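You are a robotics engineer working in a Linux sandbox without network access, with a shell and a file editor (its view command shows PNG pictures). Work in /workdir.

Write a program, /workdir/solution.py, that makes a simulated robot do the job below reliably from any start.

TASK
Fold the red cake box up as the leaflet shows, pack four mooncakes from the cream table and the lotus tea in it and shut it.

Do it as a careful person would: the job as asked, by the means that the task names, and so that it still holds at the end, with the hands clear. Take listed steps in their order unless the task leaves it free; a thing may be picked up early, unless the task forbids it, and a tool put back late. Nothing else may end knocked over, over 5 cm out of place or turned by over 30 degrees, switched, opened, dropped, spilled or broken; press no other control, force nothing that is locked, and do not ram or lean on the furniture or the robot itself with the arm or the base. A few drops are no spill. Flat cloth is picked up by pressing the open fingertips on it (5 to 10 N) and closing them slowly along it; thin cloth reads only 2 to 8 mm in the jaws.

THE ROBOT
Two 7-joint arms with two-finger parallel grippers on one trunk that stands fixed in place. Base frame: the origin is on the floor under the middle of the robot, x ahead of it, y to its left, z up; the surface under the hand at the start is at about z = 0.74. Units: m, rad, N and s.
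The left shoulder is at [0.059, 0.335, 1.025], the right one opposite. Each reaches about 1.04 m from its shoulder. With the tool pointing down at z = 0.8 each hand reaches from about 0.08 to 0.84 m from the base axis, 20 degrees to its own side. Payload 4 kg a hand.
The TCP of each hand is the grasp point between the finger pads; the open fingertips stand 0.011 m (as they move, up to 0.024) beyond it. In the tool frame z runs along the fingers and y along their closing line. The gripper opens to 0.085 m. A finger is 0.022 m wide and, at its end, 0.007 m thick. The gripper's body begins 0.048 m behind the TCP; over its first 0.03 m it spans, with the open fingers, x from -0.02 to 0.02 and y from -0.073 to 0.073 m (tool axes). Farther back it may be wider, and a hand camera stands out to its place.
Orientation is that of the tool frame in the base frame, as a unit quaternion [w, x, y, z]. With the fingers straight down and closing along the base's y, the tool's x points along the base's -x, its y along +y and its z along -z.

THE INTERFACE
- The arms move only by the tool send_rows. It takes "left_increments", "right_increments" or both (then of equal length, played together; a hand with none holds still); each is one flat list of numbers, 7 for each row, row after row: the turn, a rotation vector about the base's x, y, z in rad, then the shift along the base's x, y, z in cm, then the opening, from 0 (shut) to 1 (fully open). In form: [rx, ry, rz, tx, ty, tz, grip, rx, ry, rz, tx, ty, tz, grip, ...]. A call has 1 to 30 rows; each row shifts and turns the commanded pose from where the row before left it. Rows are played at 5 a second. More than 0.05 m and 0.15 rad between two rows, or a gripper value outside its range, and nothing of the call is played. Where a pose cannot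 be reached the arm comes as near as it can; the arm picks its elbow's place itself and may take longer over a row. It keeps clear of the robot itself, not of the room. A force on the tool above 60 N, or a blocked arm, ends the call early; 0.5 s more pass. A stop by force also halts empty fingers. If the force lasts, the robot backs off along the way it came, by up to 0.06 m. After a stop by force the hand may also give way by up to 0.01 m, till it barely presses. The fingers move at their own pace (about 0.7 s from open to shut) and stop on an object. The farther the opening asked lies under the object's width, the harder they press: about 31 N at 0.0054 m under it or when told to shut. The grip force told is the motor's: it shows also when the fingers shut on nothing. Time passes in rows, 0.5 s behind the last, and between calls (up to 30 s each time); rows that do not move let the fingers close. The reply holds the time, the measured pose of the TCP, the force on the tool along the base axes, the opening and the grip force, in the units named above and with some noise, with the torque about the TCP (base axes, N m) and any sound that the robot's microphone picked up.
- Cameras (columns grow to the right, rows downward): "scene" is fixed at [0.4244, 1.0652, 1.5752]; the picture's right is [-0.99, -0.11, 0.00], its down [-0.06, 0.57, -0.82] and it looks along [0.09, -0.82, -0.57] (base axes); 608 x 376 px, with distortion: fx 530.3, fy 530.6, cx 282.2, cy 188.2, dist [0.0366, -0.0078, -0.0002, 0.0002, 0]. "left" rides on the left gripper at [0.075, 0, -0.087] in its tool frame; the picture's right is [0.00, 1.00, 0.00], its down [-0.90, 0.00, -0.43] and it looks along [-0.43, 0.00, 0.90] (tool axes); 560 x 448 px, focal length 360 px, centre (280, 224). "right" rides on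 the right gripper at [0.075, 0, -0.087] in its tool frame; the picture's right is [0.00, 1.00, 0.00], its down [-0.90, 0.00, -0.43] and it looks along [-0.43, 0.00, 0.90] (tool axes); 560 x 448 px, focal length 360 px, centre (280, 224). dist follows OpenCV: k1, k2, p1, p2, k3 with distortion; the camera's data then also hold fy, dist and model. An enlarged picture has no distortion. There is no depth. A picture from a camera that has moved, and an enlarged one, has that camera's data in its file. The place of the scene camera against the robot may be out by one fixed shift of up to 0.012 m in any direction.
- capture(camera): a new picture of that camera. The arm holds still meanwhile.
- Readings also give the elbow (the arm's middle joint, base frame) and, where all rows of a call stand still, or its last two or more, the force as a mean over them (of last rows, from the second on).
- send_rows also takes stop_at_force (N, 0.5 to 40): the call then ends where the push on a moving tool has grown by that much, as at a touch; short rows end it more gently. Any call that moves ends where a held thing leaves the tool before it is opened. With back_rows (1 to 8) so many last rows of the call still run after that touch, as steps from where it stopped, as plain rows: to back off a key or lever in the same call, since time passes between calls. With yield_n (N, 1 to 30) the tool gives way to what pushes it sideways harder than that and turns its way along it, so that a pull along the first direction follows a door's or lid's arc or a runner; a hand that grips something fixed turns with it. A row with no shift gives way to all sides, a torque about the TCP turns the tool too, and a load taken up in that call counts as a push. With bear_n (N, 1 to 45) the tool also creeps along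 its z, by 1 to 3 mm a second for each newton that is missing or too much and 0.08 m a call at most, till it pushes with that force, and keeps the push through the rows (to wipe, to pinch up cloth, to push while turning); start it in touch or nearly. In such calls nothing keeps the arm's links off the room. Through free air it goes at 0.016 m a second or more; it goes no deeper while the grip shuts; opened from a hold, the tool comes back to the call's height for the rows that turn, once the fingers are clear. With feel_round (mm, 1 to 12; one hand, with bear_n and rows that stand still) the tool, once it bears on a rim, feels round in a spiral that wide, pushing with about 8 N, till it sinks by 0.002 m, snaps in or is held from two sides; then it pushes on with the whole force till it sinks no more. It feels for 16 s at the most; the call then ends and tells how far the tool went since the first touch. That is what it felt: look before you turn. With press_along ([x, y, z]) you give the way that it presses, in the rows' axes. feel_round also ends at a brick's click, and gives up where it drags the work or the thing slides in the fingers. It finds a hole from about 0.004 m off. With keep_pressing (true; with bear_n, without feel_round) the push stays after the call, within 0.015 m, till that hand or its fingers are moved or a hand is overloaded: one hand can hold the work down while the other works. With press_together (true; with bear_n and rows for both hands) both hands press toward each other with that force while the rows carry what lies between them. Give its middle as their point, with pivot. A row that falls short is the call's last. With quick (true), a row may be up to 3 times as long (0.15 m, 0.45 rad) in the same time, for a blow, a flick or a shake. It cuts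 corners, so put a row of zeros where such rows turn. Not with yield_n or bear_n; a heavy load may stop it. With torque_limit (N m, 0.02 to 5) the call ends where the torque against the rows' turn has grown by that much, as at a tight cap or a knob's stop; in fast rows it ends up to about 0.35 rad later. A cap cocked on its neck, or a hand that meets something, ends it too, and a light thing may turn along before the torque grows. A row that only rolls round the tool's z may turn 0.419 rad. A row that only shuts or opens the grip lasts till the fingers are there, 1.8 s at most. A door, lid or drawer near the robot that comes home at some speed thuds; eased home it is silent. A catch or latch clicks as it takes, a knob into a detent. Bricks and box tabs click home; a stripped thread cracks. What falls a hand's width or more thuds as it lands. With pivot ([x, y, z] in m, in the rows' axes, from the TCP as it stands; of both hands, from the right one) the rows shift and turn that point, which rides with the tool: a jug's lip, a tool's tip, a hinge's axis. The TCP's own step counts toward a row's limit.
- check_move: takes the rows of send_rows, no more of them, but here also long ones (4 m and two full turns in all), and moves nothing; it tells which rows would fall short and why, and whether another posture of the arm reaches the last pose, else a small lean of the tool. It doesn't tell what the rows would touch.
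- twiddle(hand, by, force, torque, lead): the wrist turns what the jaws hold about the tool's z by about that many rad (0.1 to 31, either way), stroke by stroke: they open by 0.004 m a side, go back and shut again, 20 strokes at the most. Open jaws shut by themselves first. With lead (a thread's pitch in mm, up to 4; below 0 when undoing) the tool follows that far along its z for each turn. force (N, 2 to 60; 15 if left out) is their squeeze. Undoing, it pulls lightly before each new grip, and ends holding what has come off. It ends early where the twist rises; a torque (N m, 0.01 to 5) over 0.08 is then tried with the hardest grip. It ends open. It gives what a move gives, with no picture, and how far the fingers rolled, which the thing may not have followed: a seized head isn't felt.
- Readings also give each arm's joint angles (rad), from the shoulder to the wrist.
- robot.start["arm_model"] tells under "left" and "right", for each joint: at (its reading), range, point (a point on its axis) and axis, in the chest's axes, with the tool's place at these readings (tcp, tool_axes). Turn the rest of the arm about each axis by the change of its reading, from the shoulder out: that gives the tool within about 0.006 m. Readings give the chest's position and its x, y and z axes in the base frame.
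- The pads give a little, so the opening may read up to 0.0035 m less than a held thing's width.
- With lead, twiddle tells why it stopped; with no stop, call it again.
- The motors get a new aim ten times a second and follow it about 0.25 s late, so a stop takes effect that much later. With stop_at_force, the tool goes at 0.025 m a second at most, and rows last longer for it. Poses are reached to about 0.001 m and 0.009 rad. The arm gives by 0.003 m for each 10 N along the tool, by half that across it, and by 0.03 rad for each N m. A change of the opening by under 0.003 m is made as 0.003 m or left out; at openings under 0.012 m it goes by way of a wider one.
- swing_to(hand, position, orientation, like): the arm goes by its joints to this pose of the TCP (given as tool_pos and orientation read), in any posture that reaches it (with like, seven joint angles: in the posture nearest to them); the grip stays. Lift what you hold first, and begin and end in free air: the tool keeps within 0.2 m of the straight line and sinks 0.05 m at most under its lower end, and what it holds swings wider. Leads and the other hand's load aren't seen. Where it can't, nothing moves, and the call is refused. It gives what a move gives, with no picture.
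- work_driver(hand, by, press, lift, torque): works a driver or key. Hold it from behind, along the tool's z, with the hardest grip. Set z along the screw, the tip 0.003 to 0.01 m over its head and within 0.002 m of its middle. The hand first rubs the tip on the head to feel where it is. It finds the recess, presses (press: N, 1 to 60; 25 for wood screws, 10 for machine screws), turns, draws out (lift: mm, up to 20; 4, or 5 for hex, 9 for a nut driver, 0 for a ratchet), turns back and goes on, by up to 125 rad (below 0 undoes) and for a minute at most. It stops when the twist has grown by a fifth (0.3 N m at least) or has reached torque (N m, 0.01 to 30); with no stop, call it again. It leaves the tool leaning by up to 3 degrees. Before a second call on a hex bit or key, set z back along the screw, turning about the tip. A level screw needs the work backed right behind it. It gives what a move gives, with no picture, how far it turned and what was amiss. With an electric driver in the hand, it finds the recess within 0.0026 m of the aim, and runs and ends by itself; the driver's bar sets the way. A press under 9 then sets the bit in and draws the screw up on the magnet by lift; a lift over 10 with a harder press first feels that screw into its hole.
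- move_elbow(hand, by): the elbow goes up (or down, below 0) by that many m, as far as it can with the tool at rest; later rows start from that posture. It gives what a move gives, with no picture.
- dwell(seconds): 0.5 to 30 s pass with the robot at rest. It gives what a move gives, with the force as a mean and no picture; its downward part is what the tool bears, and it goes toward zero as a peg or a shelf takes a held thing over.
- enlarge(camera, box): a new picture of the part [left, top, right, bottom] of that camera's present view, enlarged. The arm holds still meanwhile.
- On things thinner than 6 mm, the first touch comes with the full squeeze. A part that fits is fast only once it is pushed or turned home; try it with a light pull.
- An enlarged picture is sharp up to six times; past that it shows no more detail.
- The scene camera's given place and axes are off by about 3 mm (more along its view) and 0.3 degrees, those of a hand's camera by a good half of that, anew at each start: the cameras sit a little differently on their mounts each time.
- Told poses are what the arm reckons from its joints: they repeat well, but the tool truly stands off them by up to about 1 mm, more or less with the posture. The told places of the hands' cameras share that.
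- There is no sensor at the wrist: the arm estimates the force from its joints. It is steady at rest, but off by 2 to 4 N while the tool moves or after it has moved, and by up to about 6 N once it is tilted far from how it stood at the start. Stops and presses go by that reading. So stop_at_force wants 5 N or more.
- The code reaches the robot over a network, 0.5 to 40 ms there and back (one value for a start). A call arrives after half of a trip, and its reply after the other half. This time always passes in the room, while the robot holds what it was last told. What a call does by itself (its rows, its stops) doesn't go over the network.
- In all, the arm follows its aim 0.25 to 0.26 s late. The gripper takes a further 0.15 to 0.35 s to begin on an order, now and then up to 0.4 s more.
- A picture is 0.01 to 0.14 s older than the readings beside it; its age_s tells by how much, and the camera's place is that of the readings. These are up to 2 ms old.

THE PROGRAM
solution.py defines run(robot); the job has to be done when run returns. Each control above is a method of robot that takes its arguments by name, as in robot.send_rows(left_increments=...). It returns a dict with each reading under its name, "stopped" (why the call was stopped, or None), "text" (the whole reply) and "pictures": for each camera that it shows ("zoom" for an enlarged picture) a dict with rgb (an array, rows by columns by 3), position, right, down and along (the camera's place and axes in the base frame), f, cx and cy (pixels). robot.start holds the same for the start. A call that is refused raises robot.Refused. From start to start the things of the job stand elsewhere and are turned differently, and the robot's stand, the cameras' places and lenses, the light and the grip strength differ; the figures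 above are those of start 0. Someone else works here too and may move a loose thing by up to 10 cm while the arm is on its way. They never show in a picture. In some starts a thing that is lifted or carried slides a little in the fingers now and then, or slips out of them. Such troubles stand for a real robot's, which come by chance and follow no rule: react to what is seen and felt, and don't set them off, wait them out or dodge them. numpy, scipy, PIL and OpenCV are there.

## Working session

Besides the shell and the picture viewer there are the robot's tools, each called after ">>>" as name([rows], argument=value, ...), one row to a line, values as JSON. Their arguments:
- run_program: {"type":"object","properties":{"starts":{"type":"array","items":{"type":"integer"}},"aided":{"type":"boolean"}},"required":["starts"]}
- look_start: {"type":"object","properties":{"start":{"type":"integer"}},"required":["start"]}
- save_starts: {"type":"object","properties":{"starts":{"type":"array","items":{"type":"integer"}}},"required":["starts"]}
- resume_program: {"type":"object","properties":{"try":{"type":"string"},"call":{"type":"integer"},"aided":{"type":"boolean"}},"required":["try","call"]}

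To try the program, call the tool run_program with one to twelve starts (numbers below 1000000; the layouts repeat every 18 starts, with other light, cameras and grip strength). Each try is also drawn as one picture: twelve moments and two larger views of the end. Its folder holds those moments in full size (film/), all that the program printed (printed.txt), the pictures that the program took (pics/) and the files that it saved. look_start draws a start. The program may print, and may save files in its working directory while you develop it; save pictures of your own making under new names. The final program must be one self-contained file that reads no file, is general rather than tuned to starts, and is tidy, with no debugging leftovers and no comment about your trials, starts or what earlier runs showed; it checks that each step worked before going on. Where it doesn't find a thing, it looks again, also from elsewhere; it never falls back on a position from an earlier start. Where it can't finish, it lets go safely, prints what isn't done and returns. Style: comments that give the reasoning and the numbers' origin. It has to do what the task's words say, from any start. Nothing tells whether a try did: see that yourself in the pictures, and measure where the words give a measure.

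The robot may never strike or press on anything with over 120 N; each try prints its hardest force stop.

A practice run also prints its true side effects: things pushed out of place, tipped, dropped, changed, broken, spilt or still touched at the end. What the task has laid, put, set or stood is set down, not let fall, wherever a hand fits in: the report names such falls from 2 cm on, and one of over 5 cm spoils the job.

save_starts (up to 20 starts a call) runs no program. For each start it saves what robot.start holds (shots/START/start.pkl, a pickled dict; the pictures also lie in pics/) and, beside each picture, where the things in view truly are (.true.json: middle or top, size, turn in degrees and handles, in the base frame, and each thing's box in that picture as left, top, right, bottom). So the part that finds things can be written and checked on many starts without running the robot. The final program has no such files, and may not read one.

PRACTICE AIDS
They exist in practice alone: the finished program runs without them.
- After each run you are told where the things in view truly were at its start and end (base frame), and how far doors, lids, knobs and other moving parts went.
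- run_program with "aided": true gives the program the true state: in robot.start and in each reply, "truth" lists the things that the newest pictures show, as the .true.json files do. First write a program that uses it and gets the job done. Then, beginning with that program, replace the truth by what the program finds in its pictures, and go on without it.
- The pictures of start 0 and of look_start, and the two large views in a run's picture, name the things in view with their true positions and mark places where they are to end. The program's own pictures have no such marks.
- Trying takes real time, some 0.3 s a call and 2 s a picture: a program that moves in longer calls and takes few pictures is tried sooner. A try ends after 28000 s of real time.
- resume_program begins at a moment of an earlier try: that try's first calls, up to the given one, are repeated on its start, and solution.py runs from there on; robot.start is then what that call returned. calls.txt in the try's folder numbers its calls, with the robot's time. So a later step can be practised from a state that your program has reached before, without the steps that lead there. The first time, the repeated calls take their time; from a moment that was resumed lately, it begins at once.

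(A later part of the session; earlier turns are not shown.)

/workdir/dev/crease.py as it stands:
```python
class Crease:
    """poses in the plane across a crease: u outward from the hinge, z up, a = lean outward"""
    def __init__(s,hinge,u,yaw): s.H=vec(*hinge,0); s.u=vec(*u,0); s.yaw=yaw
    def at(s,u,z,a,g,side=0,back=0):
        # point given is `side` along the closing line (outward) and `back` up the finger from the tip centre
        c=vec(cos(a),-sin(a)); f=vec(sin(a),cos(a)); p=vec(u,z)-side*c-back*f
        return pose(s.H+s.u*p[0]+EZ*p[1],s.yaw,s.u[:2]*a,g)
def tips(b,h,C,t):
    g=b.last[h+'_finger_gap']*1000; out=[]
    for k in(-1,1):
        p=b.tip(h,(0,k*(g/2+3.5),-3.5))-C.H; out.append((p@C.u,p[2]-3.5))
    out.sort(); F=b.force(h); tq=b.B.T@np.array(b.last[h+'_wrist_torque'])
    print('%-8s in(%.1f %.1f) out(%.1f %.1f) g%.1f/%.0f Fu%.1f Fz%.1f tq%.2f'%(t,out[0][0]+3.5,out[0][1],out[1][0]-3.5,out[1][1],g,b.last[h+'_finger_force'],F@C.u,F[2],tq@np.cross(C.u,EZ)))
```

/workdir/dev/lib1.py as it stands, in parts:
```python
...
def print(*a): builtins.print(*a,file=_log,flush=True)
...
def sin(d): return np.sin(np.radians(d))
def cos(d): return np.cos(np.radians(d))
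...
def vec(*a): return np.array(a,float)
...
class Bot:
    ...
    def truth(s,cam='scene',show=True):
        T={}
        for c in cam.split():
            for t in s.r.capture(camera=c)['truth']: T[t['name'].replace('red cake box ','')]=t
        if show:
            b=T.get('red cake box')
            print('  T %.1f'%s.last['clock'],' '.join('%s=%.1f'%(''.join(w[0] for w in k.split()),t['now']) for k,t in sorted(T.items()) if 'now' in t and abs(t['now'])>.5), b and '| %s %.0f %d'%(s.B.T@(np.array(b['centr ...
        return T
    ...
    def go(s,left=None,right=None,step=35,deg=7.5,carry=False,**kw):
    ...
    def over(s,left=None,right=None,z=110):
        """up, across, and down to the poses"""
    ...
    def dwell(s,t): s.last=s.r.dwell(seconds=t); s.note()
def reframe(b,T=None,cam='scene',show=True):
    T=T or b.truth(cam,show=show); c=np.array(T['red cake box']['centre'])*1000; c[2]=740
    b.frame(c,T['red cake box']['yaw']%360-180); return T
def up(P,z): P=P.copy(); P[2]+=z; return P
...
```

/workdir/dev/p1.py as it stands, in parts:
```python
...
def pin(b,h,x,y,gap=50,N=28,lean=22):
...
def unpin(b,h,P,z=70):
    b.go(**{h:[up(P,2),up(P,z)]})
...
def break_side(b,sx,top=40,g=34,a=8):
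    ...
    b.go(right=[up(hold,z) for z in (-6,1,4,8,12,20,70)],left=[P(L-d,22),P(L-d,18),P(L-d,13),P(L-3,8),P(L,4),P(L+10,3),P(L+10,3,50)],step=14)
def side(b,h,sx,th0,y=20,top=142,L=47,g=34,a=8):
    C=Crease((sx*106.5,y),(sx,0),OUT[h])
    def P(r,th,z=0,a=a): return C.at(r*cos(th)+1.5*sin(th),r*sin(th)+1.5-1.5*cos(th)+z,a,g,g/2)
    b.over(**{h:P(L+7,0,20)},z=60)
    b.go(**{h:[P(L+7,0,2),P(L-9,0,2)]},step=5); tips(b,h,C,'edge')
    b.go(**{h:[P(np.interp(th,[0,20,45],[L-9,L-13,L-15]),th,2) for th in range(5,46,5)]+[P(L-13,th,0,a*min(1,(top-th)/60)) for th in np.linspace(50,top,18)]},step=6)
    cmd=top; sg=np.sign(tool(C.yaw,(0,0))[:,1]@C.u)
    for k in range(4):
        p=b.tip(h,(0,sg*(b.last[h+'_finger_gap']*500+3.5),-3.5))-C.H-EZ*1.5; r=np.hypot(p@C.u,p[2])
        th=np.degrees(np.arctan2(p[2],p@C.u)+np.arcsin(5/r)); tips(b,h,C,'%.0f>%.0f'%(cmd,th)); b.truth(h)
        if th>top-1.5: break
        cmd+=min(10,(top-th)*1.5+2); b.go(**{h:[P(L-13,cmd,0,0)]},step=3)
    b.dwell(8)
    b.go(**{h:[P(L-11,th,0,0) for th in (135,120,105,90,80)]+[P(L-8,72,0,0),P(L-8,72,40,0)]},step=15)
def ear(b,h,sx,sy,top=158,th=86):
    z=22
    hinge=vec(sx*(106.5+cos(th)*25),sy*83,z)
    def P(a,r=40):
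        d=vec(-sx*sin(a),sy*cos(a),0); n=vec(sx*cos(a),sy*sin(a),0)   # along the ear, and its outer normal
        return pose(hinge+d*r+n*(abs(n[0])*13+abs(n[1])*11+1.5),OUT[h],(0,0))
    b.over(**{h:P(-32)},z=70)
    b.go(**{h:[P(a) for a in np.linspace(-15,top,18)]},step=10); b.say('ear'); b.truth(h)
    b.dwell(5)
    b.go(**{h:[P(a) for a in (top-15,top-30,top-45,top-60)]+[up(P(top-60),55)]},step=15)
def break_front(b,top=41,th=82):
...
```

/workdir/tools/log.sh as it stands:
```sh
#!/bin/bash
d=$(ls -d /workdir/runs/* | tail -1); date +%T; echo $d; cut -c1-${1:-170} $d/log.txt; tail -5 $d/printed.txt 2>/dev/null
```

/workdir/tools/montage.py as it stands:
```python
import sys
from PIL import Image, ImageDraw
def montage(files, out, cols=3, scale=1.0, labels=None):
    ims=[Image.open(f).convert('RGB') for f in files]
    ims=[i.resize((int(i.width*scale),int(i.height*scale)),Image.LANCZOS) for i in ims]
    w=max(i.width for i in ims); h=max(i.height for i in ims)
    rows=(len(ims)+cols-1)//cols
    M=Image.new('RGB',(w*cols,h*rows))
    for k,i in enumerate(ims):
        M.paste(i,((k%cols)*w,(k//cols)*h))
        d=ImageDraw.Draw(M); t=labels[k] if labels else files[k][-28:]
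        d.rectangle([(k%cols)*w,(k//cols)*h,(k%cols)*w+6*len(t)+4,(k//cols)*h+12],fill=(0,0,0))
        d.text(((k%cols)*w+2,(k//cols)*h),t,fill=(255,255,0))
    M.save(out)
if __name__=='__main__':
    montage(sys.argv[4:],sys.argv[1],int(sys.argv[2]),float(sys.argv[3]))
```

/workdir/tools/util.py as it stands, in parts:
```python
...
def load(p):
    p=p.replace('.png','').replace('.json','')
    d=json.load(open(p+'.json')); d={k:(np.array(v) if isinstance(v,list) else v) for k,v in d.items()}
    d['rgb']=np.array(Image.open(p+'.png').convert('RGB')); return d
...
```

```bash
cd /workdir && tools/log.sh 220; ls runs/027_start11 runs/027_start11/film runs/027_start11/pics | head -80; cat runs/027_start11/calls.txt | cut -c1-120 | tail -50; ls view
```

```text
22:59:02
/workdir/runs/027_start11
  T 146.5 lbe=-12.3 lfe=89.5 ls=79.4 rbe=-9.3 rfe=89.9 rs=79.0 | [524.  48. 742.] 3 0
pin [ -1.2   0.8 -12.6] t=150.6 l [-35.4  92.6   5.8] F[-3.   3.5 24. ] g0.0/12
grip      t=155.0 r [-110.5  -50.1   24.1] F[-0.1  1.4  2.1] g4.0/18
tilt      t=157.8 l [-35.1  91.1   5.8] F[-3.3  2.8 21.8] g0.0/13 r [-111.7   -3.5  107.9] F[-1.8 -4.3 -3.3] g4.0/18
  T 157.8 bw=-1.8 fw=39.7 lfe=88.7 ls=79.4 rbe=-9.3 rfe=89.1 rlw=1.4 rs=81.8 | [-1.1 18.1 57. ] -2 40
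  T 169.2 fw=18.3 lfe=88.6 rbe=-9.3 rfe=89.8 rlw=1.4 rs=82.9 | [ 3.7 -5.2  2. ] -4 0
  T 169.2 fw=18.3 lfe=88.6 rbe=-9.3 rfe=89.8 rlw=1.4 rs=82.9 | [ 3.7 -5.2  2. ] -4 0
pin [ -0.9  -1.1 -18.6] t=175.3 r [  1.4 -43.7   6.1] F[-4.9 -1.6 28.2] g42.2/7
  T 175.3 fw=18.3 lbe=-12.1 lfe=88.5 ls=79.4 rbe=-9.3 rfe=89.8 rs=82.9 | [0. 0. 1.] 0 0
up       in(2.0 77.9) out(1.3 74.9) g0.0/17 Fu1.7 Fz0.2 tq0.13
  T 183.9 fw=90.0 iw=5.9 lbe=-12.1 lfe=90.2 ls=79.4 rbe=-9.3 rfe=89.8 rs=82.9 wt=6.9 | [0. 0. 1.] 0 0
ph45     in(-26.1 76.3) out(-26.5 73.9) g0.0/17 Fu6.2 Fz2.5 tq-0.08
  T 185.9 fw=98.6 iw=12.1 lbe=-12.1 lfe=132.2 ls=73.8 rbe=-9.3 rfe=143.8 rs=77.3 wt=23.1 | [0. 0. 1.] 0 0
ph90     in(-44.1 58.9) out(-44.4 57.1) g0.0/12 Fu8.0 Fz17.4 tq-0.13
  T 187.9 fw=101.1 iw=12.3 lbe=-12.1 lfe=139.2 ls=73.3 rbe=-9.3 rfe=146.6 rs=74.0 wt=55.3 | [0. 0. 1.] 0 0
ph112    in(-44.4 56.8) out(-44.7 54.9) g0.0/12 Fu7.7 Fz36.7 tq-0.17
  T 190.0 fw=101.0 iw=14.1 lbe=-12.1 lfe=142.9 ls=74.8 rbe=-9.3 rfe=144.4 rs=73.7 wt=56.9 | [0. 0. 1.] 0 0
  T 199.9 fw=57.4 iw=1.5 lbe=-12.1 lfe=89.5 ls=76.2 rbe=-9.3 rfe=90.0 rs=76.1 wt=34.5 | [0. 0. 1.] 0 0
runs/027_start11:
calls.txt
film
film.png
log.txt
pics
printed.txt
solution.py

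runs/027_start11/film:
00_0s.png
01_25s.png
02_43s.png
03_61s.png
04_89s.png
05_113s.png
06_130s.png
07_146s.png
08_167s.png
09_175s.png
10_188s.png
11_200s.png

runs/027_start11/pics:
097_scene.json
097_scene.png
098_left.json
098_left.png
106_scene.json
106_scene.png
107_right.json
107_right.png
114_scene.json
114_scene.png
115_left.json
115_left.png
116_scene.json
116_scene.png
117_left.json
117_left.png
121_scene.json
121_scene.png
122_left.json
122_left.png
125_scene.json
125_scene.png
126_left.json
126_left.png
128_scene.json
128_scene.png
129_left.json
129_left.png
131_scene.json
131_scene.png
132_left.json
132_left.png
134_scene.json
134_scene.png
135_left.json
135_left.png
138_scene.json
138_scene.png
139_left.json
139_left.png
68 129.7 s capture
69 129.7 s capture
70 132.3 s send_rows
71 136.8 s send_rows
72 136.8 s capture
73 142.3 s dwell
74 144.6 s send_rows
75 145.8 s send_rows
76 146.5 s send_rows
77 146.5 s capture
78 146.6 s capture
79 148.3 s send_rows
80 149.8 s send_rows
81 150.6 s send_rows
82 152.5 s send_rows
83 155.0 s send_rows
84 157.8 s send_rows
85 157.8 s capture
86 157.8 s capture
87 161.4 s dwell
88 162.8 s send_rows
89 164.7 s send_rows
90 166.7 s send_rows
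91 169.2 s send_rows
92 169.2 s capture
93 169.3 s capture
94 169.3 s capture
95 169.3 s capture
96 171.8 s send_rows
97 173.8 s send_rows
98 175.3 s send_rows
99 175.4 s capture
100 175.4 s capture
101 179.4 s send_rows
102 183.9 s send_rows
103 183.9 s capture
104 184.0 s capture
105 185.9 s send_rows
106 186.0 s capture
107 186.0 s capture
108 187.9 s send_rows
109 188.0 s capture
110 188.0 s capture
111 190.0 s send_rows
112 190.0 s capture
113 190.0 s capture
114 196.6 s dwell
115 199.9 s send_rows
116 199.9 s capture
117 199.9 s capture
a.png
b.png
```

View /workdir/start0/pics/000_scene.png

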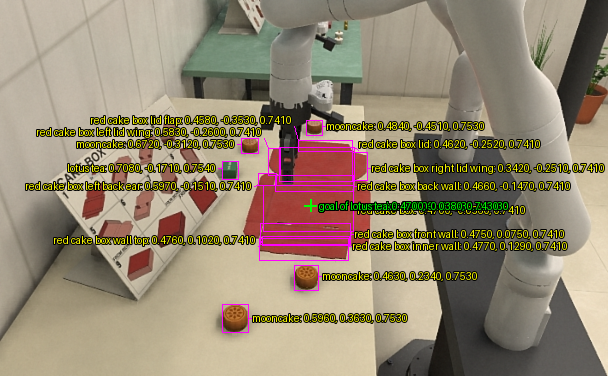

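View /workdir/runs/027_start11/film.png

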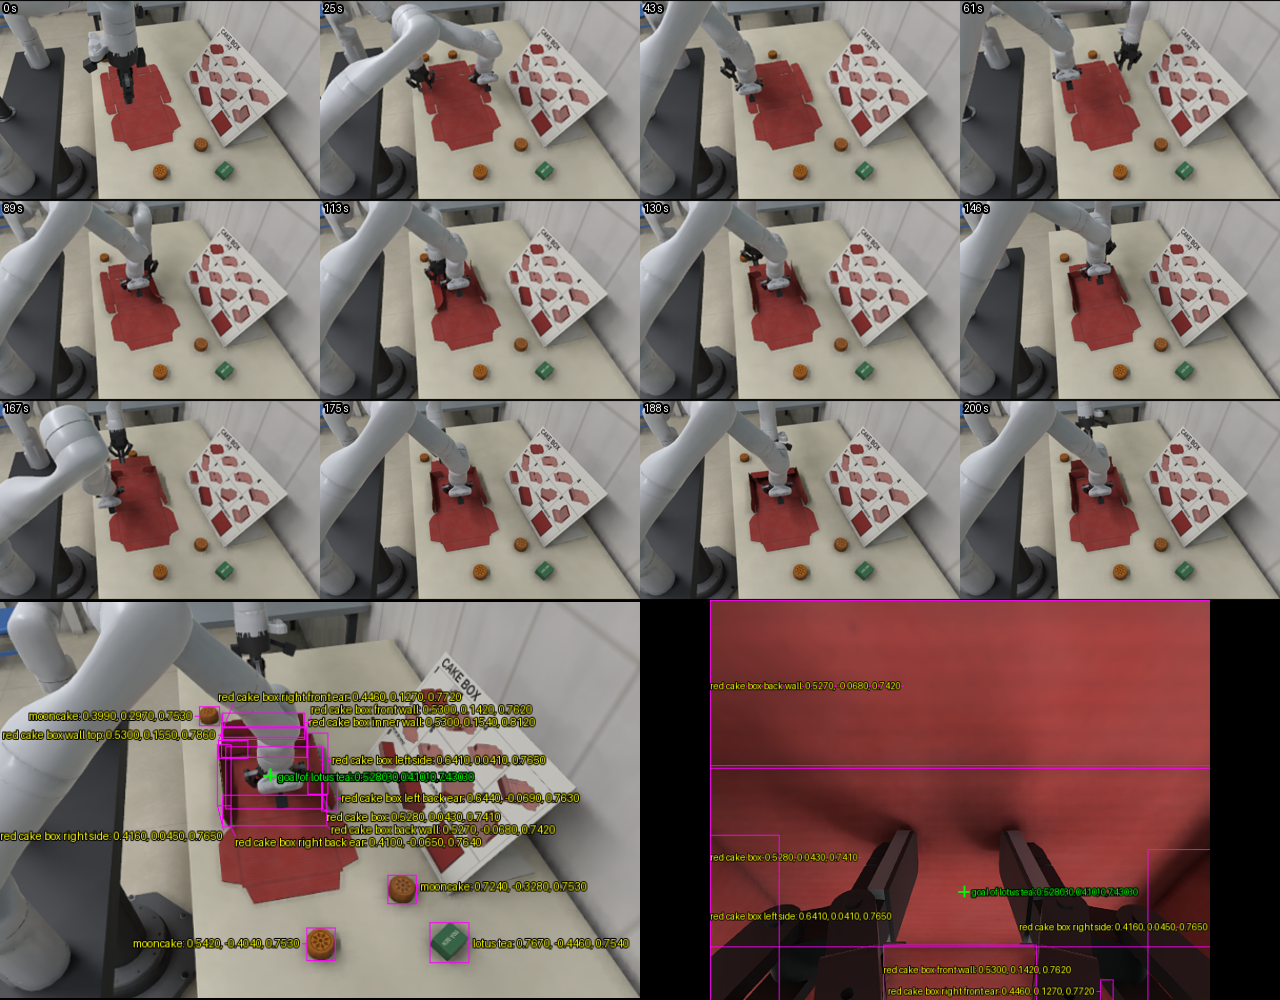

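```bash
cd /workdir && python3 -c "
import json
d=json.load(open('shots/11/pics/000_scene.true.json'))
for t in (d if isinstance(d,list) else d['things']): print(t)
" | cut -c1-420; nproc; free -g; python3 -c "import mujoco" 
```

```text
{'name': 'red cake box', 'centre': [0.522, 0.049, 0.741], 'size': [0.213, 0.173, 0.003], 'yaw': -177.0, 'tilt': 0, 'foot_top_z': [0.74, 0.743], 'box': [209, 134, 304, 196]}
{'name': 'mooncake', 'centre': [0.542, -0.404, 0.753], 'size': [0.052, 0.052, 0.027], 'yaw': 138.0, 'tilt': 0, 'foot_top_z': [0.74, 0.767], 'box': [291, 309, 318, 340]}
{'name': 'red cake box inside', 'top': [0.522, 0.047, 0.743], 'size': [0.186, 0.136], 'yaw': -177.0}
{'name': 'mooncake', 'centre': [0.399, 0.297, 0.753], 'size': [0.052, 0.052, 0.027], 'yaw': -57.0, 'tilt': 0, 'foot_top_z': [0.74, 0.767], 'box': [193, 109, 205, 117]}
{'name': 'mooncake', 'centre': [0.724, -0.328, 0.753], 'size': [0.052, 0.052, 0.027], 'yaw': -159.0, 'tilt': 0, 'foot_top_z': [0.74, 0.767], 'box': [368, 259, 395, 286]}
{'name': 'mooncake', 'centre': [0.555, 0.291, 0.753], 'size': [0.052, 0.052, 0.027], 'yaw': -59.0, 'tilt': 0, 'foot_top_z': [0.74, 0.767]}
{'name': 'lotus tea', 'centre': [0.767, -0.446, 0.754], 'size': [0.05, 0.04, 0.028], 'yaw': -152.0, 'tilt': 0, 'foot_top_z': [0.74, 0.768], 'box': [408, 304, 445, 342]}
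{'name': 'red cake box front wall', 'centre': [0.516, 0.159, 0.741], 'moves': 'turns', 'axis': [1.0, 0.05, 0.0], 'pivot': [0.518, 0.135, 0.741], 'now': -0.0, 'shut_open': [90.0, 0.0], 'box': [206, 123, 286, 148]}
{'name': 'red cake box wall top', 'centre': [0.515, 0.187, 0.741], 'moves': 'turns', 'axis': [1.0, 0.05, 0.0], 'pivot': [0.515, 0.183, 0.741], 'now': -0.0, 'shut_open': [90.0, 0.0], 'box': [207, 123, 280, 136]}
{'name': 'red cake box inner wall', 'centre': [0.514, 0.213, 0.741], 'handles': [[0.513, 0.229, 0.741]], 'moves': 'turns', 'axis': [1.0, 0.05, 0.0], 'pivot': [0.515, 0.19, 0.741], 'now': -0.0, 'shut_open': [90.0, 0.0], 'box': [205, 116, 280, 135]}
{'name': 'red cake box left front ear', 'centre': [0.647, 0.168, 0.741], 'handles': [[0.636, 0.19, 0.741]], 'moves': 'turns', 'axis': [1.0, 0.05, 0.0], 'pivot': [0.649, 0.138, 0.741], 'now': -0.0, 'shut_open': [90.0, 0.0], 'box': [282, 120, 303, 135]}
{'name': 'red cake box left side', 'centre': [0.653, 0.055, 0.741], 'moves': 'turns', 'axis': [0.05, -1.0, 0.0], 'pivot': [0.629, 0.054, 0.741], 'now': 0.0, 'shut_open': [90.0, 0.0], 'box': [286, 133, 322, 179]}
{'name': 'red cake box right front ear', 'centre': [0.386, 0.154, 0.741], 'handles': [[0.389, 0.177, 0.741]], 'moves': 'turns', 'axis': [1.0, 0.05, 0.0], 'pivot': [0.387, 0.125, 0.741], 'now': -0.0, 'shut_open': [90.0, 0.0], 'box': [190, 135, 208, 152]}
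{'name': 'red cake box right side', 'centre': [0.392, 0.042, 0.741], 'moves': 'turns', 'axis': [-0.05, 1.0, 0.0], 'pivot': [0.416, 0.043, 0.741], 'now': 0.0, 'shut_open': [90.0, 0.0], 'box': [191, 149, 219, 200]}
{'name': 'red cake box back wall', 'centre': [0.528, -0.062, 0.741], 'moves': 'turns', 'axis': [-1.0, -0.05, 0.0], 'pivot': [0.527, -0.038, 0.741], 'now': -0.0, 'shut_open': [90.0, 0.0], 'box': [219, 180, 309, 212]}
{'name': 'red cake box left back ear', 'centre': [0.658, -0.055, 0.741], 'handles': [[0.649, -0.076, 0.741]], 'moves': 'turns', 'axis': [-1.0, -0.05, 0.0], 'pivot': [0.657, -0.028, 0.741], 'now': 0.0, 'shut_open': [90.0, 0.0], 'box': [305, 175, 326, 195]}
2
               total        used        free      shared  buff/cache   available
Mem:               3           0           3           0           0           3
Swap:              0           0           0
```

```bash
cd /workdir && python3 -c "import mujoco; print(mujoco.__version__)" 2>&1; python3 -m pip list 2>/dev/null | head -50; which gcc g++ cc clang rustc; python3 --version; python3 -c "
import json
d=json.load(open('shots/11/pics/000_scene.true.json'))
for t in (d if isinstance(d,list) else d['things'])[16:]: print(t)
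" | cut -c1-420
```

```text
3.10.0
Python 3.13.15which: no gcc in (/usr/local/sbin:/usr/local/bin:/usr/sbin:/usr/bin:/sbin:/bin)
which: no g++ in (/usr/local/sbin:/usr/local/bin:/usr/sbin:/usr/bin:/sbin:/bin)
which: no cc in (/usr/local/sbin:/usr/local/bin:/usr/sbin:/usr/bin:/sbin:/bin)
which: no clang in (/usr/local/sbin:/usr/local/bin:/usr/sbin:/usr/bin:/sbin:/bin)
which: no rustc in (/usr/local/sbin:/usr/local/bin:/usr/sbin:/usr/bin:/sbin:/bin)
```

```bash
cd /workdir && python3 - <<'E'
import json,glob
seen=set()
for f in sorted(glob.glob('shots/11/pics/000_*.true.json')):
    d=json.load(open(f))
    for t in d['things']:
        if 'lid' in t['name'] and t['name'] not in seen: seen.add(t['name']); t.pop('box',0); print(t)
E
python3 - <<'E'
import re
s=open('/workdir/dev/p1.py').read()
s=s.replace("def side(b,h,sx,th0,y=20,top=142,L=47,g=34,a=8):","def side(b,h,sx,th0,y=20,top=142,L=47,g=34,a=8,hold=8):").replace("    b.dwell(8)\n","    b.dwell(hold); b.truth(h)\n")
s=s.replace("def ear(b,h,sx,sy,top=158,th=86):","def ear(b,h,sx,sy,top=158,th=88,a0=-12):").replace("b.over(**{h:P(-32)},z=70)","b.over(**{h:P(a0-20)},z=70)").replace("np.linspace(-15,top,18)","np.linspace(a0-3,top,18)")
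open('/workdir/dev/p1.py','w').write(s)
E
cat > dev/p2.py <<'E'
def shut_at(C,p,n,a):
    """shut gripper, leaning a, touching the plane through p with normal n (toward the gripper)"""
    c=vec(cos(a),-sin(a)); f=vec(sin(a),cos(a)); m=vec(n@c,n@f)
    pts=[vec(s*3.5,3.5)-3.5*m for s in(-1,1)]+[vec(s*13,8) for s in(-1,1)]
    q=min(pts,key=lambda q:q@m)
    return C.at(p[0],p[1],a,0,q[0],q[1])
def front_up(b,th0,h='left',L=100):
    C=Crease((0,86.5),(0,1),180); a=25
    def W(th,r,out=0,a=a):
        n=vec(sin(th),-cos(th)); return shut_at(C,vec(r*cos(th),1.5+r*sin(th))+n*(1.5+out),n,a)
    deep=min(20,(L*sin(th0)-6)/cos(a))
    def E(th,out=0): return C.at((L-3)*cos(th)+out,1.5+(L-3)*sin(th),a,0,-13,deep)
    b.over(**{h:up(E(th0,18),15)},z=60)
    b.go(**{h:[E(th0,14),E(th0)]+[E(th) for th in np.linspace(th0,65,9)[1:]]+[W(th,88,-2) for th in (72,80,88,95)]},step=10); tips(b,h,C,'up'); b.truth('scene left')
    def R(ph,r=34,over=5):
        c=vec(-6.8*sin(min(ph,90)),49.6+6.8*cos(min(ph,90))); d=vec(-sin(ph),cos(ph)); n=vec(cos(ph),sin(ph))
        return shut_at(C,c+d*r+n*(1.5-over)-vec(2,0),n,np.interp(ph,[0,90],[a,20]))
    for phs in ((15,30,45),(60,75,90)):
        b.go(**{h:[R(ph) for ph in phs]},step=6); tips(b,h,C,'ph%d'%phs[-1]); b.truth('scene left')
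def roll(b,h='left'):
    C=Crease((0,86.5),(0,1),180)
    def I(phi,a,g=None,r=34,over=5):
        n=vec(-sin(phi),cos(phi)); p=vec(-6.8,49.6)+r*vec(-cos(phi),-sin(phi))+n*5-vec(0,over*cos(phi))
        if g is None: g=(5-p[0])/cos(a)-7
        return C.at(p[0],p[1],a,g,-g/2-3.5,3.5)
    b.go(**{h:[I(0,np.interp(g,[0,48],[20,5]),g) for g in np.linspace(4,52,12)]+[I(0,12,52),I(0,20,50)]},step=6); tips(b,h,C,'open'); b.truth('scene left')
    for phs in ((5,10,15),(20,25,30),(35,40,45),(50,55,60),(65,70,75),(80,85,90,90)):
        b.go(**{h:[I(p,np.interp(p,[0,30],[20,0])) for p in phs]},step=6); tips(b,h,C,'phi%d'%phs[-1]); b.truth('scene left')
    b.go(**{h:[I(90,0,0)]*3}); tips(b,h,C,'shut'); b.truth('scene left')
    P=I(90,0); P[6]=30
    b.go(**{h:[P,P,up(P,70)]}); b.truth('scene left')
E
cat > dev/s5.py <<'E'
def run(robot):
    b=Bot(robot); reframe(b)
    break_side(b,1); reframe(b,cam='scene left')
    break_side(b,-1); reframe(b,cam='scene left')
    P=pin(b,'right',0,-35,gap=40,lean=18,N=30)
    side(b,'left',1,13,top=143,hold=24); reframe(b,cam='scene left')
    side(b,'left',-1,13,top=149,hold=8); T=reframe(b,cam='scene left')
    ear(b,'left',-1,1,a0=-22); reframe(b,cam='scene left')
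    ear(b,'left',1,1,a0=-15); unpin(b,'right',P); T=reframe(b,cam='scene left')
    break_front(b,th=T['right side']['now']); reframe(b,cam='scene left')
    P=pin(b,'right',0,-55,gap=40,lean=22,N=30); T=reframe(b,cam='scene left')
    front_up(b,T['front wall']['now']); roll(b)
    unpin(b,'right',P); b.truth('scene left right')
E
cat dev/lib1.py dev/crease.py dev/p1.py dev/p2.py dev/s5.py > solution.py
```

```text
(no output)
```

>>> run_program(starts=[11], aided=true)

```text
start 11: the program ran to its end; ended at 223 s after 145 calls; force stops 0; side effects: none; picture: runs/028_start11/film.png
truly, at the start (base frame, m): red cake box middle [0.522, 0.049, 0.741], turned -177.0 degrees; mooncake middle [0.542, -0.404, 0.753], turned 138.0 degrees; red cake box inside top [0.522, 0.047, 0.743], turned -177.0 degrees; mooncake middle [0.399, 0.297, 0.753], turned -57.0 degrees; mooncake middle [0.724, -0.328, 0.753], turned -159.0 degrees; mooncake middle [0.555, 0.291, 0.753], turned -59.0 degrees; lotus tea middle [0.767, -0.446, 0.754], turned -152.0 degrees; red cake box front wall middle [0.516, 0.159, 0.741], turned to -0.0 degrees (shut 90.0, open 0.0); red cake box wall top middle [0.515, 0.187, 0.741], turned to -0.0 degrees (shut 90.0, open 0.0); red cake box inner wall middle [0.514, 0.213, 0.741], turned to -0.0 degrees (shut 90.0, open 0.0); red cake box left front ear middle [0.647, 0.168, 0.741], turned to -0.0 degrees (shut 90.0, open 0.0); red cake box left side middle [0.653, 0.055, 0.741], turned to 0.0 degrees (shut 90.0, open 0.0); red cake box right front ear middle [0.386, 0.154, 0.741], turned to -0.0 degrees (shut 90.0, open 0.0); red cake box right side middle [0.392, 0.042, 0.741], turned to 0.0 degrees (shut 90.0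, open 0.0); red cake box back wall middle [0.528, -0.062, 0.741], turned to -0.0 degrees (shut 90.0, open 0.0); red cake box left back ear middle [0.658, -0.055, 0.741], turned to 0.0 degrees (shut 90.0, open 0.0)
truly, at the end (base frame, m): red cake box middle [0.519, 0.042, 0.742], turned -178.0 degrees; mooncake middle [0.542, -0.404, 0.753], turned 138.0 degrees; red cake box inside top [0.519, 0.041, 0.743], turned -178.0 degrees; mooncake middle [0.399, 0.297, 0.753], turned -57.0 degrees; mooncake middle [0.724, -0.328, 0.753], turned -159.0 degrees; mooncake middle [0.555, 0.291, 0.753], turned -59.0 degrees; lotus tea middle [0.767, -0.446, 0.754], turned -152.0 degrees; red cake box inner wall middle [0.515, 0.154, 0.806], turned to 10.5 degrees (shut 90.0, open 0.0); red cake box wall top middle [0.515, 0.161, 0.78], turned to 48.3 degrees (shut 90.0, open 0.0); red cake box front wall middle [0.516, 0.145, 0.759], turned to 47.2 degrees (shut 90.0, open 0.0); red cake box right front ear middle [0.439, 0.124, 0.765], turned to 88.1 degrees (shut 90.0, open 0.0); red cake box left front ear middle [0.594, 0.129, 0.767], turned to 88.1 degrees (shut 90.0, open 0.0); red cake box back wall middle [0.522, -0.068, 0.741], turned to -0.0 degrees (shut 90.0, open 0.0); red cake box left side middle [0.626, 0.046, 0.766], turned to 87.7 degrees (shut 90.0, open 0.0); red cake box right side middle [0.412, 0.039, 0.766], turned to 90.2 degrees (shut 90.0, open 0.0); red cake box left back ear middle [0.635, -0.064, 0.765], turned to -12.5 degrees (shut 90.0, open 0.0)
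truly, parts that move: red cake box front wall turns from 90 (shut) to 0 (open) degrees: -0 at the start, -0 to 93.4 on the way, 47.2 at the end; red cake box wall top turns from 90 (shut) to 0 (open) degrees: -0 at the start, -0.1 to 88.7 on the way, 48.3 at the end; red cake box inner wall turns from 90 (shut) to 0 (open) degrees: -0 at the start, -0 to 26.5 on the way, 10.5 at the end; red cake box left front ear turns from 90 (shut) to 0 (open) degrees: -0 at the start, -27.9 to 156.2 on the way, 88.1 at the end; red cake box left side turns from 90 (shut) to 0 (open) degrees: 0 at the start, 0 to 146.4 on the way, 87.7 at the end; red cake box right front ear turns from 90 (shut) to 0 (open) degrees: -0 at the start, -68.2 to 156.1 on the way, 88.1 at the end; red cake box right side turns from 90 (shut) to 0 (open) degrees: 0 at the start, 0 to 157.6 on the way, 90.2 at the end; red cake box back wall turns from 90 (shut) to 0 (open) degrees: -0 at the start, -2.1 to 11.7 on the way, -0 at the end
```

```bash
cd /workdir && tools/log.sh 200
```

```text
23:10:17
/workdir/runs/028_start11
  T 0.0  | [522.  49. 741.] 3 0
pin [ -5.1  -3.2 -20.8] t=13.4 r [123.5 -19.2   5.8] F[ 0.1  0.5 22.8] g0.0/12
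 -5 -2   in(225.3 5.3) out(260.6 -0.1) g35.6/4 Fu8.9 Fz7.6 tq-0.06
top      in(164.6 170.7) out(199.5 165.2) g35.3/3 Fu5.9 Fz1.4 tq0.07
  T 29.4 bw=11.7 fw=1.0 llw=5.0 ls=38.1 rs=5.8 | [25.1  0.7 67. ] -1 38
  T 36.9 fw=0.6 lbe=0.9 llw=1.4 ls=13.1 rs=0.9 | [4.  0.8 2. ] 0 0
pin [ -3.1  -2.8 -12.8] t=42.6 r [-125.7  -19.4    6.2] F[-2.5  1.5 22.8] g0.0/12
 -5 -2   in(223.6 4.9) out(258.9 -0.4) g35.6/4 Fu10.6 Fz2.6 tq-0.25
top      in(160.8 169.0) out(194.4 163.5) g34.0/1 Fu3.2 Fz-0.7 tq-0.07
  T 52.3 bw=10.7 fw=1.2 lbe=0.9 ls=25.7 l=4.5 rlw=4.5 rs=35.9 | [-21.    1.1  65. ] 0 36
  T 59.7 lbe=0.6 ls=17.7 rbe=0.8 rlw=1.4 rs=13.8 | [-10.   -0.5   2. ] 0 0
pin [ -5.   -3.9 -19.8] t=66.7 r [ -1.5 -24.    5.7] F[-2.1 -1.  28.1] g42.2/6
edge     in(8.7 11.2) out(44.0 6.0) g35.6/4 Fu10.1 Fz0.5 tq-0.23
143>134  in(-58.8 26.9) out(-24.5 27.1) g34.3/2 Fu3.2 Fz4.1 tq-0.12
  T 76.2 ls=133.2 rbe=0.8 rs=13.8 | [0.1 1.  1. ] 0 0
153>137  in(-60.6 25.1) out(-25.9 25.6) g34.7/2 Fu4.7 Fz7.8 tq0.04
  T 77.2 lbe=-2.7 lfe=-2.8 ls=136.1 rbe=0.8 rs=13.8 | [0.1 1.  1. ] 0 0
163>141  in(-61.6 22.7) out(-26.9 23.4) g34.7/2 Fu3.6 Fz12.8 tq0.13
  T 78.2 lbe=-10.0 lfe=-10.1 ls=139.9 rbe=0.8 rs=13.8 | [0.1 1.  1. ] 0 0
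168>143  in(-62.5 21.2) out(-27.2 22.0) g35.3/3 Fu2.1 Fz16.4 tq0.38
  T 79.0 lbe=-16.1 lfe=-16.1 ls=142.3 rbe=0.8 rs=13.8 | [0.1 1.  1. ] 0 0
  T 103.5 lbe=-27.9 lfe=-27.9 ls=146.4 rbe=0.8 rs=13.8 | [0.1 1.  1. ] 0 0
  T 106.1 lbe=-13.3 lfe=-13.3 ls=87.4 rbe=0.8 rs=13.8 | [0.1 1.  1. ] 0 0
edge     in(10.8 7.2) out(46.1 1.8) g35.6/5 Fu8.5 Fz3.4 tq0.27
149>138  in(-61.2 24.3) out(-25.9 24.7) g35.3/3 Fu4.0 Fz9.9 tq0.22
  T 117.0 lbe=-13.3 ls=87.4 rbe=-3.2 rfe=-3.2 rs=136.5 | [ 2.  -0.1  1. ] 0 0
159>144  in(-63.8 21.8) out(-28.2 22.4) g35.6/4 Fu4.5 Fz14.7 tq0.36
  T 117.9 lbe=-13.3 ls=87.4 rbe=-13.7 rfe=-13.8 rs=141.8 | [ 2.  -0.1  1. ] 0 0
169>149  in(-65.8 19.0) out(-29.9 19.7) g36.0/5 Fu4.8 Fz21.6 tq0.60
  T 118.9 lbe=-13.3 ls=87.4 rbe=-27.2 rfe=-27.2 rs=146.9 | [ 2.  -0.1  1. ] 0 0
  T 127.5 lbe=-13.3 ls=87.4 rbe=-68.2 rfe=-68.2 rs=157.6 | [ 2.  -0.1  1. ] 0 0
  T 130.1 lbe=-13.3 lfe=-13.3 ls=87.4 rbe=-37.0 rfe=-37.0 rs=93.1 | [ 2.  -0.1  1. ] 0 0
ear       t=136.2 l [-76.2  50.9  21.9] F[1.3 1.6 1.1] g0.0/16 r [ -1.6 -25.5   5.5] F[-0.4 -1.3 28. ] g42.2/8
  T 136.2 lbe=-13.3 lfe=-13.3 ls=87.4 rbe=-37.0 rfe=156.0 rs=86.4 | [ 0.9 -1.1  1. ] 0 0
  T 143.9 lbe=-13.3 lfe=-13.3 ls=87.4 rbe=-37.0 rfe=90.5 rs=85.0 | [ 0.9 -1.1  1. ] 0 0
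ear       t=151.6 l [76.2 51.1 22.3] F[0. 2. 1.] g0.0/16 r [ -6.3 -31.5   5.1] F[ -7.1 -11.3  31.3] g43.2/9
  T 151.6 iw=1.3 lbe=-13.3 lfe=156.2 ls=77.8 rbe=-37.0 rfe=90.4 rs=85.0 wt=0.8 | [-6.5 -8.7  1. ] 1 0
   !! t=160.6 ['stopped in row 3 (right hand): the held thing left the tool; the commanded pose is now the measured one']
  T 161.3 iw=1.3 lbe=-13.3 lfe=90.8 ls=76.0 rbe=-37.0 rfe=90.4 rs=85.0 wt=0.8 | [-4.3 -4.8  2. ] 1 0
pin [ -4.8   0.9 -12.9] t=167.1 l [-34.9  90.4   5.7] F[ 1.   1.8 23.2] g0.0/12
grip      t=172.1 r [-108.8  -48.8   25. ] F[ 1.1 -0.3  1.7] g4.0/18
tilt      t=174.8 l [-35.   89.8   5.7] F[ 0.9  0.8 23.3] g0.0/13 r [-109.3   -1.9  107.5] F[-1.7 -2.9 -3.4] g3.6/18
  T 174.8 bw=-1.8 fw=40.4 iw=1.2 lfe=89.9 ls=76.0 rbe=-37.0 rfe=89.6 rlw=1.3 rs=86.2 wt=0.8 | [-0.7 19.1 58. ] 0 40
  T 186.0 fw=18.8 iw=1.2 lfe=89.8 rbe=-37.0 rfe=90.3 rlw=1.3 rs=85.9 wt=0.8 | [ 1.8 -3.1  2. ] -2 0
  T 186.0 fw=18.8 iw=1.2 lfe=89.8 rbe=-37.0 rfe=90.3 rlw=1.3 rs=85.9 wt=0.8 | [ 1.8 -3.1  2. ] -2 0
pin [ -2.4  -1.6 -19.7] t=193.1 r [  1.5 -43.    5.9] F[-3.3 -2.  28.6] g42.2/7
  T 193.1 fw=18.8 iw=1.2 lbe=-12.5 lfe=89.8 ls=76.0 rbe=-37.0 rfe=90.3 rs=85.9 wt=0.8 | [ 1. -0.  1.] 0 0
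up       in(1.0 78.3) out(0.3 75.3) g0.0/16 Fu5.4 Fz-0.5 tq-0.17
  T 201.4 fw=90.6 iw=6.1 lbe=-12.5 lfe=91.4 ls=76.0 rbe=-37.0 rfe=90.3 rs=85.9 wt=7.6 | [0. 0. 1.] 0 0
ph45     in(-26.9 76.0) out(-27.5 73.4) g0.0/17 Fu6.8 Fz3.7 tq0.09
  T 203.4 fw=93.4 iw=12.7 lbe=-12.5 lfe=103.7 ls=76.0 rbe=-36.9 rfe=139.8 rs=84.6 wt=34.3 | [0. 0. 1.] 0 0
ph90     in(-44.1 57.8) out(-44.6 55.4) g0.0/17 Fu9.6 Fz17.2 tq0.23
  T 205.4 fw=93.4 iw=26.5 lbe=-12.5 lfe=114.1 ls=81.8 rbe=-36.9 rfe=132.1 rs=83.5 wt=55.7 | [0. 0. 1.] 0 0
open     in(-43.0 52.3) out(11.5 30.2) g58.4/1 Fu3.1 Fz3.3 tq-0.06
  T 209.7 fw=64.1 iw=17.9 lbe=-12.5 lfe=88.4 ls=87.4 rbe=-36.9 rfe=88.3 rs=87.4 wt=69.4 | [0. 0. 1.] 0 0
phi15    in(-45.0 43.6) out(3.4 33.7) g49.2/6 Fu3.1 Fz4.7 tq-0.27
  T 210.9 fw=74.2 iw=16.5 lbe=-12.5 lfe=88.4 ls=87.4 rbe=-36.9 rfe=88.3 rs=87.4 wt=68.7 | [0. 0. 1.] 0 0
phi30    in(-44.4 34.7) out(4.1 34.6) g48.5/5 Fu0.0 Fz7.1 tq0.08
  T 212.1 fw=75.2 iw=17.9 lbe=-12.5 lfe=88.4 ls=87.4 rbe=-36.9 rfe=88.3 rs=87.4 wt=74.7 | [0. 0. 1.] 0 0
phi45    in(-43.1 29.2) out(6.1 28.9) g49.2/6 Fu-0.3 Fz7.4 tq0.03
  T 213.3 fw=72.4 iw=19.0 lbe=-12.5 lfe=88.4 ls=87.4 rbe=-36.9 rfe=88.3 rs=87.4 wt=81.9 | [0. 0. 1.] 0 0
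phi60    in(-42.9 25.6) out(6.6 25.2) g49.5/5 Fu-0.5 Fz7.1 tq-0.19
  T 214.6 fw=71.3 iw=21.6 lbe=-12.5 lfe=87.9 ls=88.2 rbe=-36.9 rfe=87.9 rs=88.2 wt=84.5 | [0. 0. 1.] 0 0
phi75    in(-41.3 22.5) out(9.2 22.1) g50.5/5 Fu-4.3 Fz8.5 tq-0.06
  T 215.8 fw=68.6 iw=23.3 lbe=-12.5 lfe=88.4 ls=90.0 rbe=-36.9 rfe=88.4 rs=90.0 wt=87.9 | [0. 0. 1.] 0 0
phi90    in(-37.8 23.0) out(12.4 22.5) g50.2/5 Fu-6.0 Fz8.5 tq-0.03
  T 217.2 fw=64.4 iw=23.3 lbe=-12.5 lfe=88.2 ls=90.1 rbe=-36.9 rfe=88.2 rs=90.1 wt=88.6 | [0. 0. 1.] 0 0
shut     in(-38.1 19.7) out(13.4 19.5) g51.5/4 Fu0.6 Fz8.3 tq0.06
  T 218.4 fw=64.6 iw=23.0 lbe=-12.5 lfe=88.2 ls=90.1 rbe=-36.9 rfe=88.2 rs=90.1 wt=88.7 | [ 1. -0.  1.] 0 0
   !! t=220.3 ['stopped in row 4 (left hand): the held thing left the tool; the commanded pose is now the measured one']
  T 221.6 fw=47.2 iw=10.5 lbe=-12.5 lfe=88.1 ls=87.7 rbe=-36.9 rfe=88.1 rs=90.2 wt=48.3 | [1. 1. 1.] 0 0
  T 222.8 fw=47.2 iw=10.5 lbe=-12.5 lfe=88.1 ls=87.7 rfe=88.1 rs=90.2 wt=48.3 | [1. 1. 2.] 0 0
```

```bash
cd /workdir && cat > dev/e3.py <<'E'
def run(robot):
    b=Bot(robot)
    def ramp(gs,move=0):
        flat=[]
        for g in gs: flat+=[0,0,0,0,0,move,g/85]
        r=robot.send_rows(left_increments=[float(v) for v in flat])
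        print(gs[0],'..',gs[-1],len(gs),'move',move,'-> %.1f/%.1f t=%.1f'%(r['left_finger_gap']*1000,r['left_finger_force'],r['clock']))
    ramp([0]); ramp(list(np.arange(2,51,2.)),.05); ramp([50,50],.05)
    for a in (50,44,38,32,26): ramp([a-2.,a-4,a-6],.05)
    ramp([50]); 
    for a in (50,47,44,41): ramp([a-1.,a-2,a-3],-.05)
    ramp([50]); 
    for a in (50,38,26): ramp([a-4.,a-8,a-12],-.05)
    ramp([10,10],.05); ramp([8,8],.05); ramp([0,0],.05)
E
cat dev/lib1.py dev/e3.py > solution.py
```

```text
(no output)
```

>>> run_program(starts=[11], aided=true)

```text
start 11: the program ran to its end; ended at 33 s after 20 calls; force stops 0; side effects: none; picture: runs/029_start11/film.png
truly, at the start (base frame, m): red cake box middle [0.522, 0.049, 0.741], turned -177.0 degrees; mooncake middle [0.542, -0.404, 0.753], turned 138.0 degrees; red cake box inside top [0.522, 0.047, 0.743], turned -177.0 degrees; mooncake middle [0.399, 0.297, 0.753], turned -57.0 degrees; mooncake middle [0.724, -0.328, 0.753], turned -159.0 degrees; mooncake middle [0.555, 0.291, 0.753], turned -59.0 degrees; lotus tea middle [0.767, -0.446, 0.754], turned -152.0 degrees; red cake box front wall middle [0.516, 0.159, 0.741], turned to -0.0 degrees (shut 90.0, open 0.0); red cake box wall top middle [0.515, 0.187, 0.741], turned to -0.0 degrees (shut 90.0, open 0.0); red cake box inner wall middle [0.514, 0.213, 0.741], turned to -0.0 degrees (shut 90.0, open 0.0); red cake box left front ear middle [0.647, 0.168, 0.741], turned to -0.0 degrees (shut 90.0, open 0.0); red cake box left side middle [0.653, 0.055, 0.741], turned to 0.0 degrees (shut 90.0, open 0.0); red cake box right front ear middle [0.386, 0.154, 0.741], turned to -0.0 degrees (shut 90.0, open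 0.0); red cake box right side middle [0.392, 0.042, 0.741], turned to 0.0 degrees (shut 90.0, open 0.0); red cake box back wall middle [0.528, -0.062, 0.741], turned to -0.0 degrees (shut 90.0, open 0.0); red cake box left back ear middle [0.658, -0.055, 0.741], turned to 0.0 degrees (shut 90.0, open 0.0)
truly, at the end (base frame, m): red cake box middle [0.522, 0.049, 0.741], turned -177.0 degrees; mooncake middle [0.542, -0.404, 0.753], turned 138.0 degrees; red cake box inside top [0.522, 0.047, 0.743], turned -177.0 degrees; mooncake middle [0.399, 0.297, 0.753], turned -57.0 degrees; mooncake middle [0.724, -0.328, 0.753], turned -159.0 degrees; mooncake middle [0.555, 0.291, 0.753], turned -59.0 degrees; lotus tea middle [0.767, -0.446, 0.754], turned -152.0 degrees; red cake box front wall middle [0.516, 0.159, 0.741], turned to -0.0 degrees (shut 90.0, open 0.0); red cake box wall top middle [0.515, 0.187, 0.741], turned to -0.0 degrees (shut 90.0, open 0.0); red cake box inner wall middle [0.514, 0.213, 0.741], turned to -0.0 degrees (shut 90.0, open 0.0); red cake box left front ear middle [0.647, 0.168, 0.741], turned to -0.0 degrees (shut 90.0, open 0.0); red cake box left side middle [0.653, 0.055, 0.741], turned to 0.0 degrees (shut 90.0, open 0.0); red cake box right front ear middle [0.386, 0.154, 0.741], turned to -0.0 degrees (shut 90.0, open 0.0); red cake box right side middle [0.392, 0.042, 0.741], turned to 0.0 degrees (shut 90.0, open 0.0); red cake box back wall middle [0.528, -0.062, 0.741], turned to -0.0 degrees (shut 90.0, open 0.0); red cake box left back ear middle [0.658, -0.055, 0.741], turned to 0.0 degrees (shut 90.0, open 0.0)
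truly, parts that move: red cake box front wall turns from 90 (shut) to 0 (open) degrees: -0 at the start, -0 to -0 on the way, -0 at the end; red cake box wall top turns from 90 (shut) to 0 (open) degrees: -0 at the start, -0 to -0 on the way, -0 at the end; red cake box inner wall turns from 90 (shut) to 0 (open) degrees: -0 at the start, -0 to -0 on the way, -0 at the end; red cake box left front ear turns from 90 (shut) to 0 (open) degrees: -0 at the start, -0 to -0 on the way, -0 at the end; red cake box left side turns from 90 (shut) to 0 (open) degrees: 0 at the start, 0 to 0 on the way, 0 at the end; red cake box right front ear turns from 90 (shut) to 0 (open) degrees: -0 at the start, -0 to -0 on the way, -0 at the end; red cake box right side turns from 90 (shut) to 0 (open) degrees: 0 at the start, 0 to 0 on the way, 0 at the end; red cake box back wall turns from 90 (shut) to 0 (open) degrees: -0 at the start, -0 to -0 on the way, -0 at the end
```

```bash
cd /workdir && tools/log.sh 200; grep -n -E " (20[5-9]|21[0-9])\.[0-9] s" runs/028_start11/calls.txt | grep -v capture | tr '\n' ';'; ls runs/028_start11/pics | tail -44 | grep left.png | tr '\n' ' '
```

```text
23:12:04
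/workdir/runs/029_start11
0 .. 0 1 move 0 -> 0.0/16.0 t=1.8
2.0 .. 50.0 25 move 0.05 -> 51.2/0.0 t=8.3
50 .. 50 2 move 0.05 -> 51.2/0.1 t=9.2
48.0 .. 44 3 move 0.05 -> 43.2/0.1 t=11.0
42.0 .. 38 3 move 0.05 -> 38.0/0.0 t=12.4
36.0 .. 32 3 move 0.05 -> 31.4/0.0 t=14.1
30.0 .. 26 3 move 0.05 -> 26.1/0.0 t=15.4
24.0 .. 20 3 move 0.05 -> 18.8/0.1 t=17.3
50 .. 50 1 move 0 -> 50.2/0.2 t=18.4
49.0 .. 47 3 move -0.05 -> 46.9/0.0 t=19.6
46.0 .. 44 3 move -0.05 -> 43.9/0.1 t=20.7
43.0 .. 41 3 move -0.05 -> 40.9/0.1 t=21.9
40.0 .. 38 3 move -0.05 -> 38.0/0.1 t=23.5
50 .. 50 1 move 0 -> 50.2/0.0 t=24.6
46.0 .. 38 3 move -0.05 -> 38.0/0.1 t=26.1
34.0 .. 26 3 move -0.05 -> 25.7/0.1 t=27.4
22.0 .. 14 3 move -0.05 -> 13.5/0.0 t=29.1
10 .. 10 2 move 0.05 -> 9.6/0.0 t=30.5
8 .. 8 2 move 0.05 -> 9.6/0.0 t=31.5
0 .. 0 2 move 0.05 -> 0.0/18.2 t=32.8
111:111 205.4 s send_rows;114:114 209.7 s send_rows;117:117 210.9 s send_rows;120:120 212.1 s send_rows;123:123 213.3 s send_rows;126:126 214.6 s send_rows;129:129 215.8 s send_rows;132:132 217.2 s send_rows;135:135 218.4 s send_rows;131_left.png 134_left.png 137_left.png 140_left.png 143_left.png 146_left.png 149_left.png 152_left.png 155_left.png 159_left.png 162_left.png 
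```

```bash
cd /workdir && P=runs/028_start11/pics; python3 tools/montage.py view/a.png 3 0.75 $P/137_left.png $P/140_left.png $P/143_left.png $P/149_left.png $P/155_left.png $P/159_left.png
```

```text
(no output)
```

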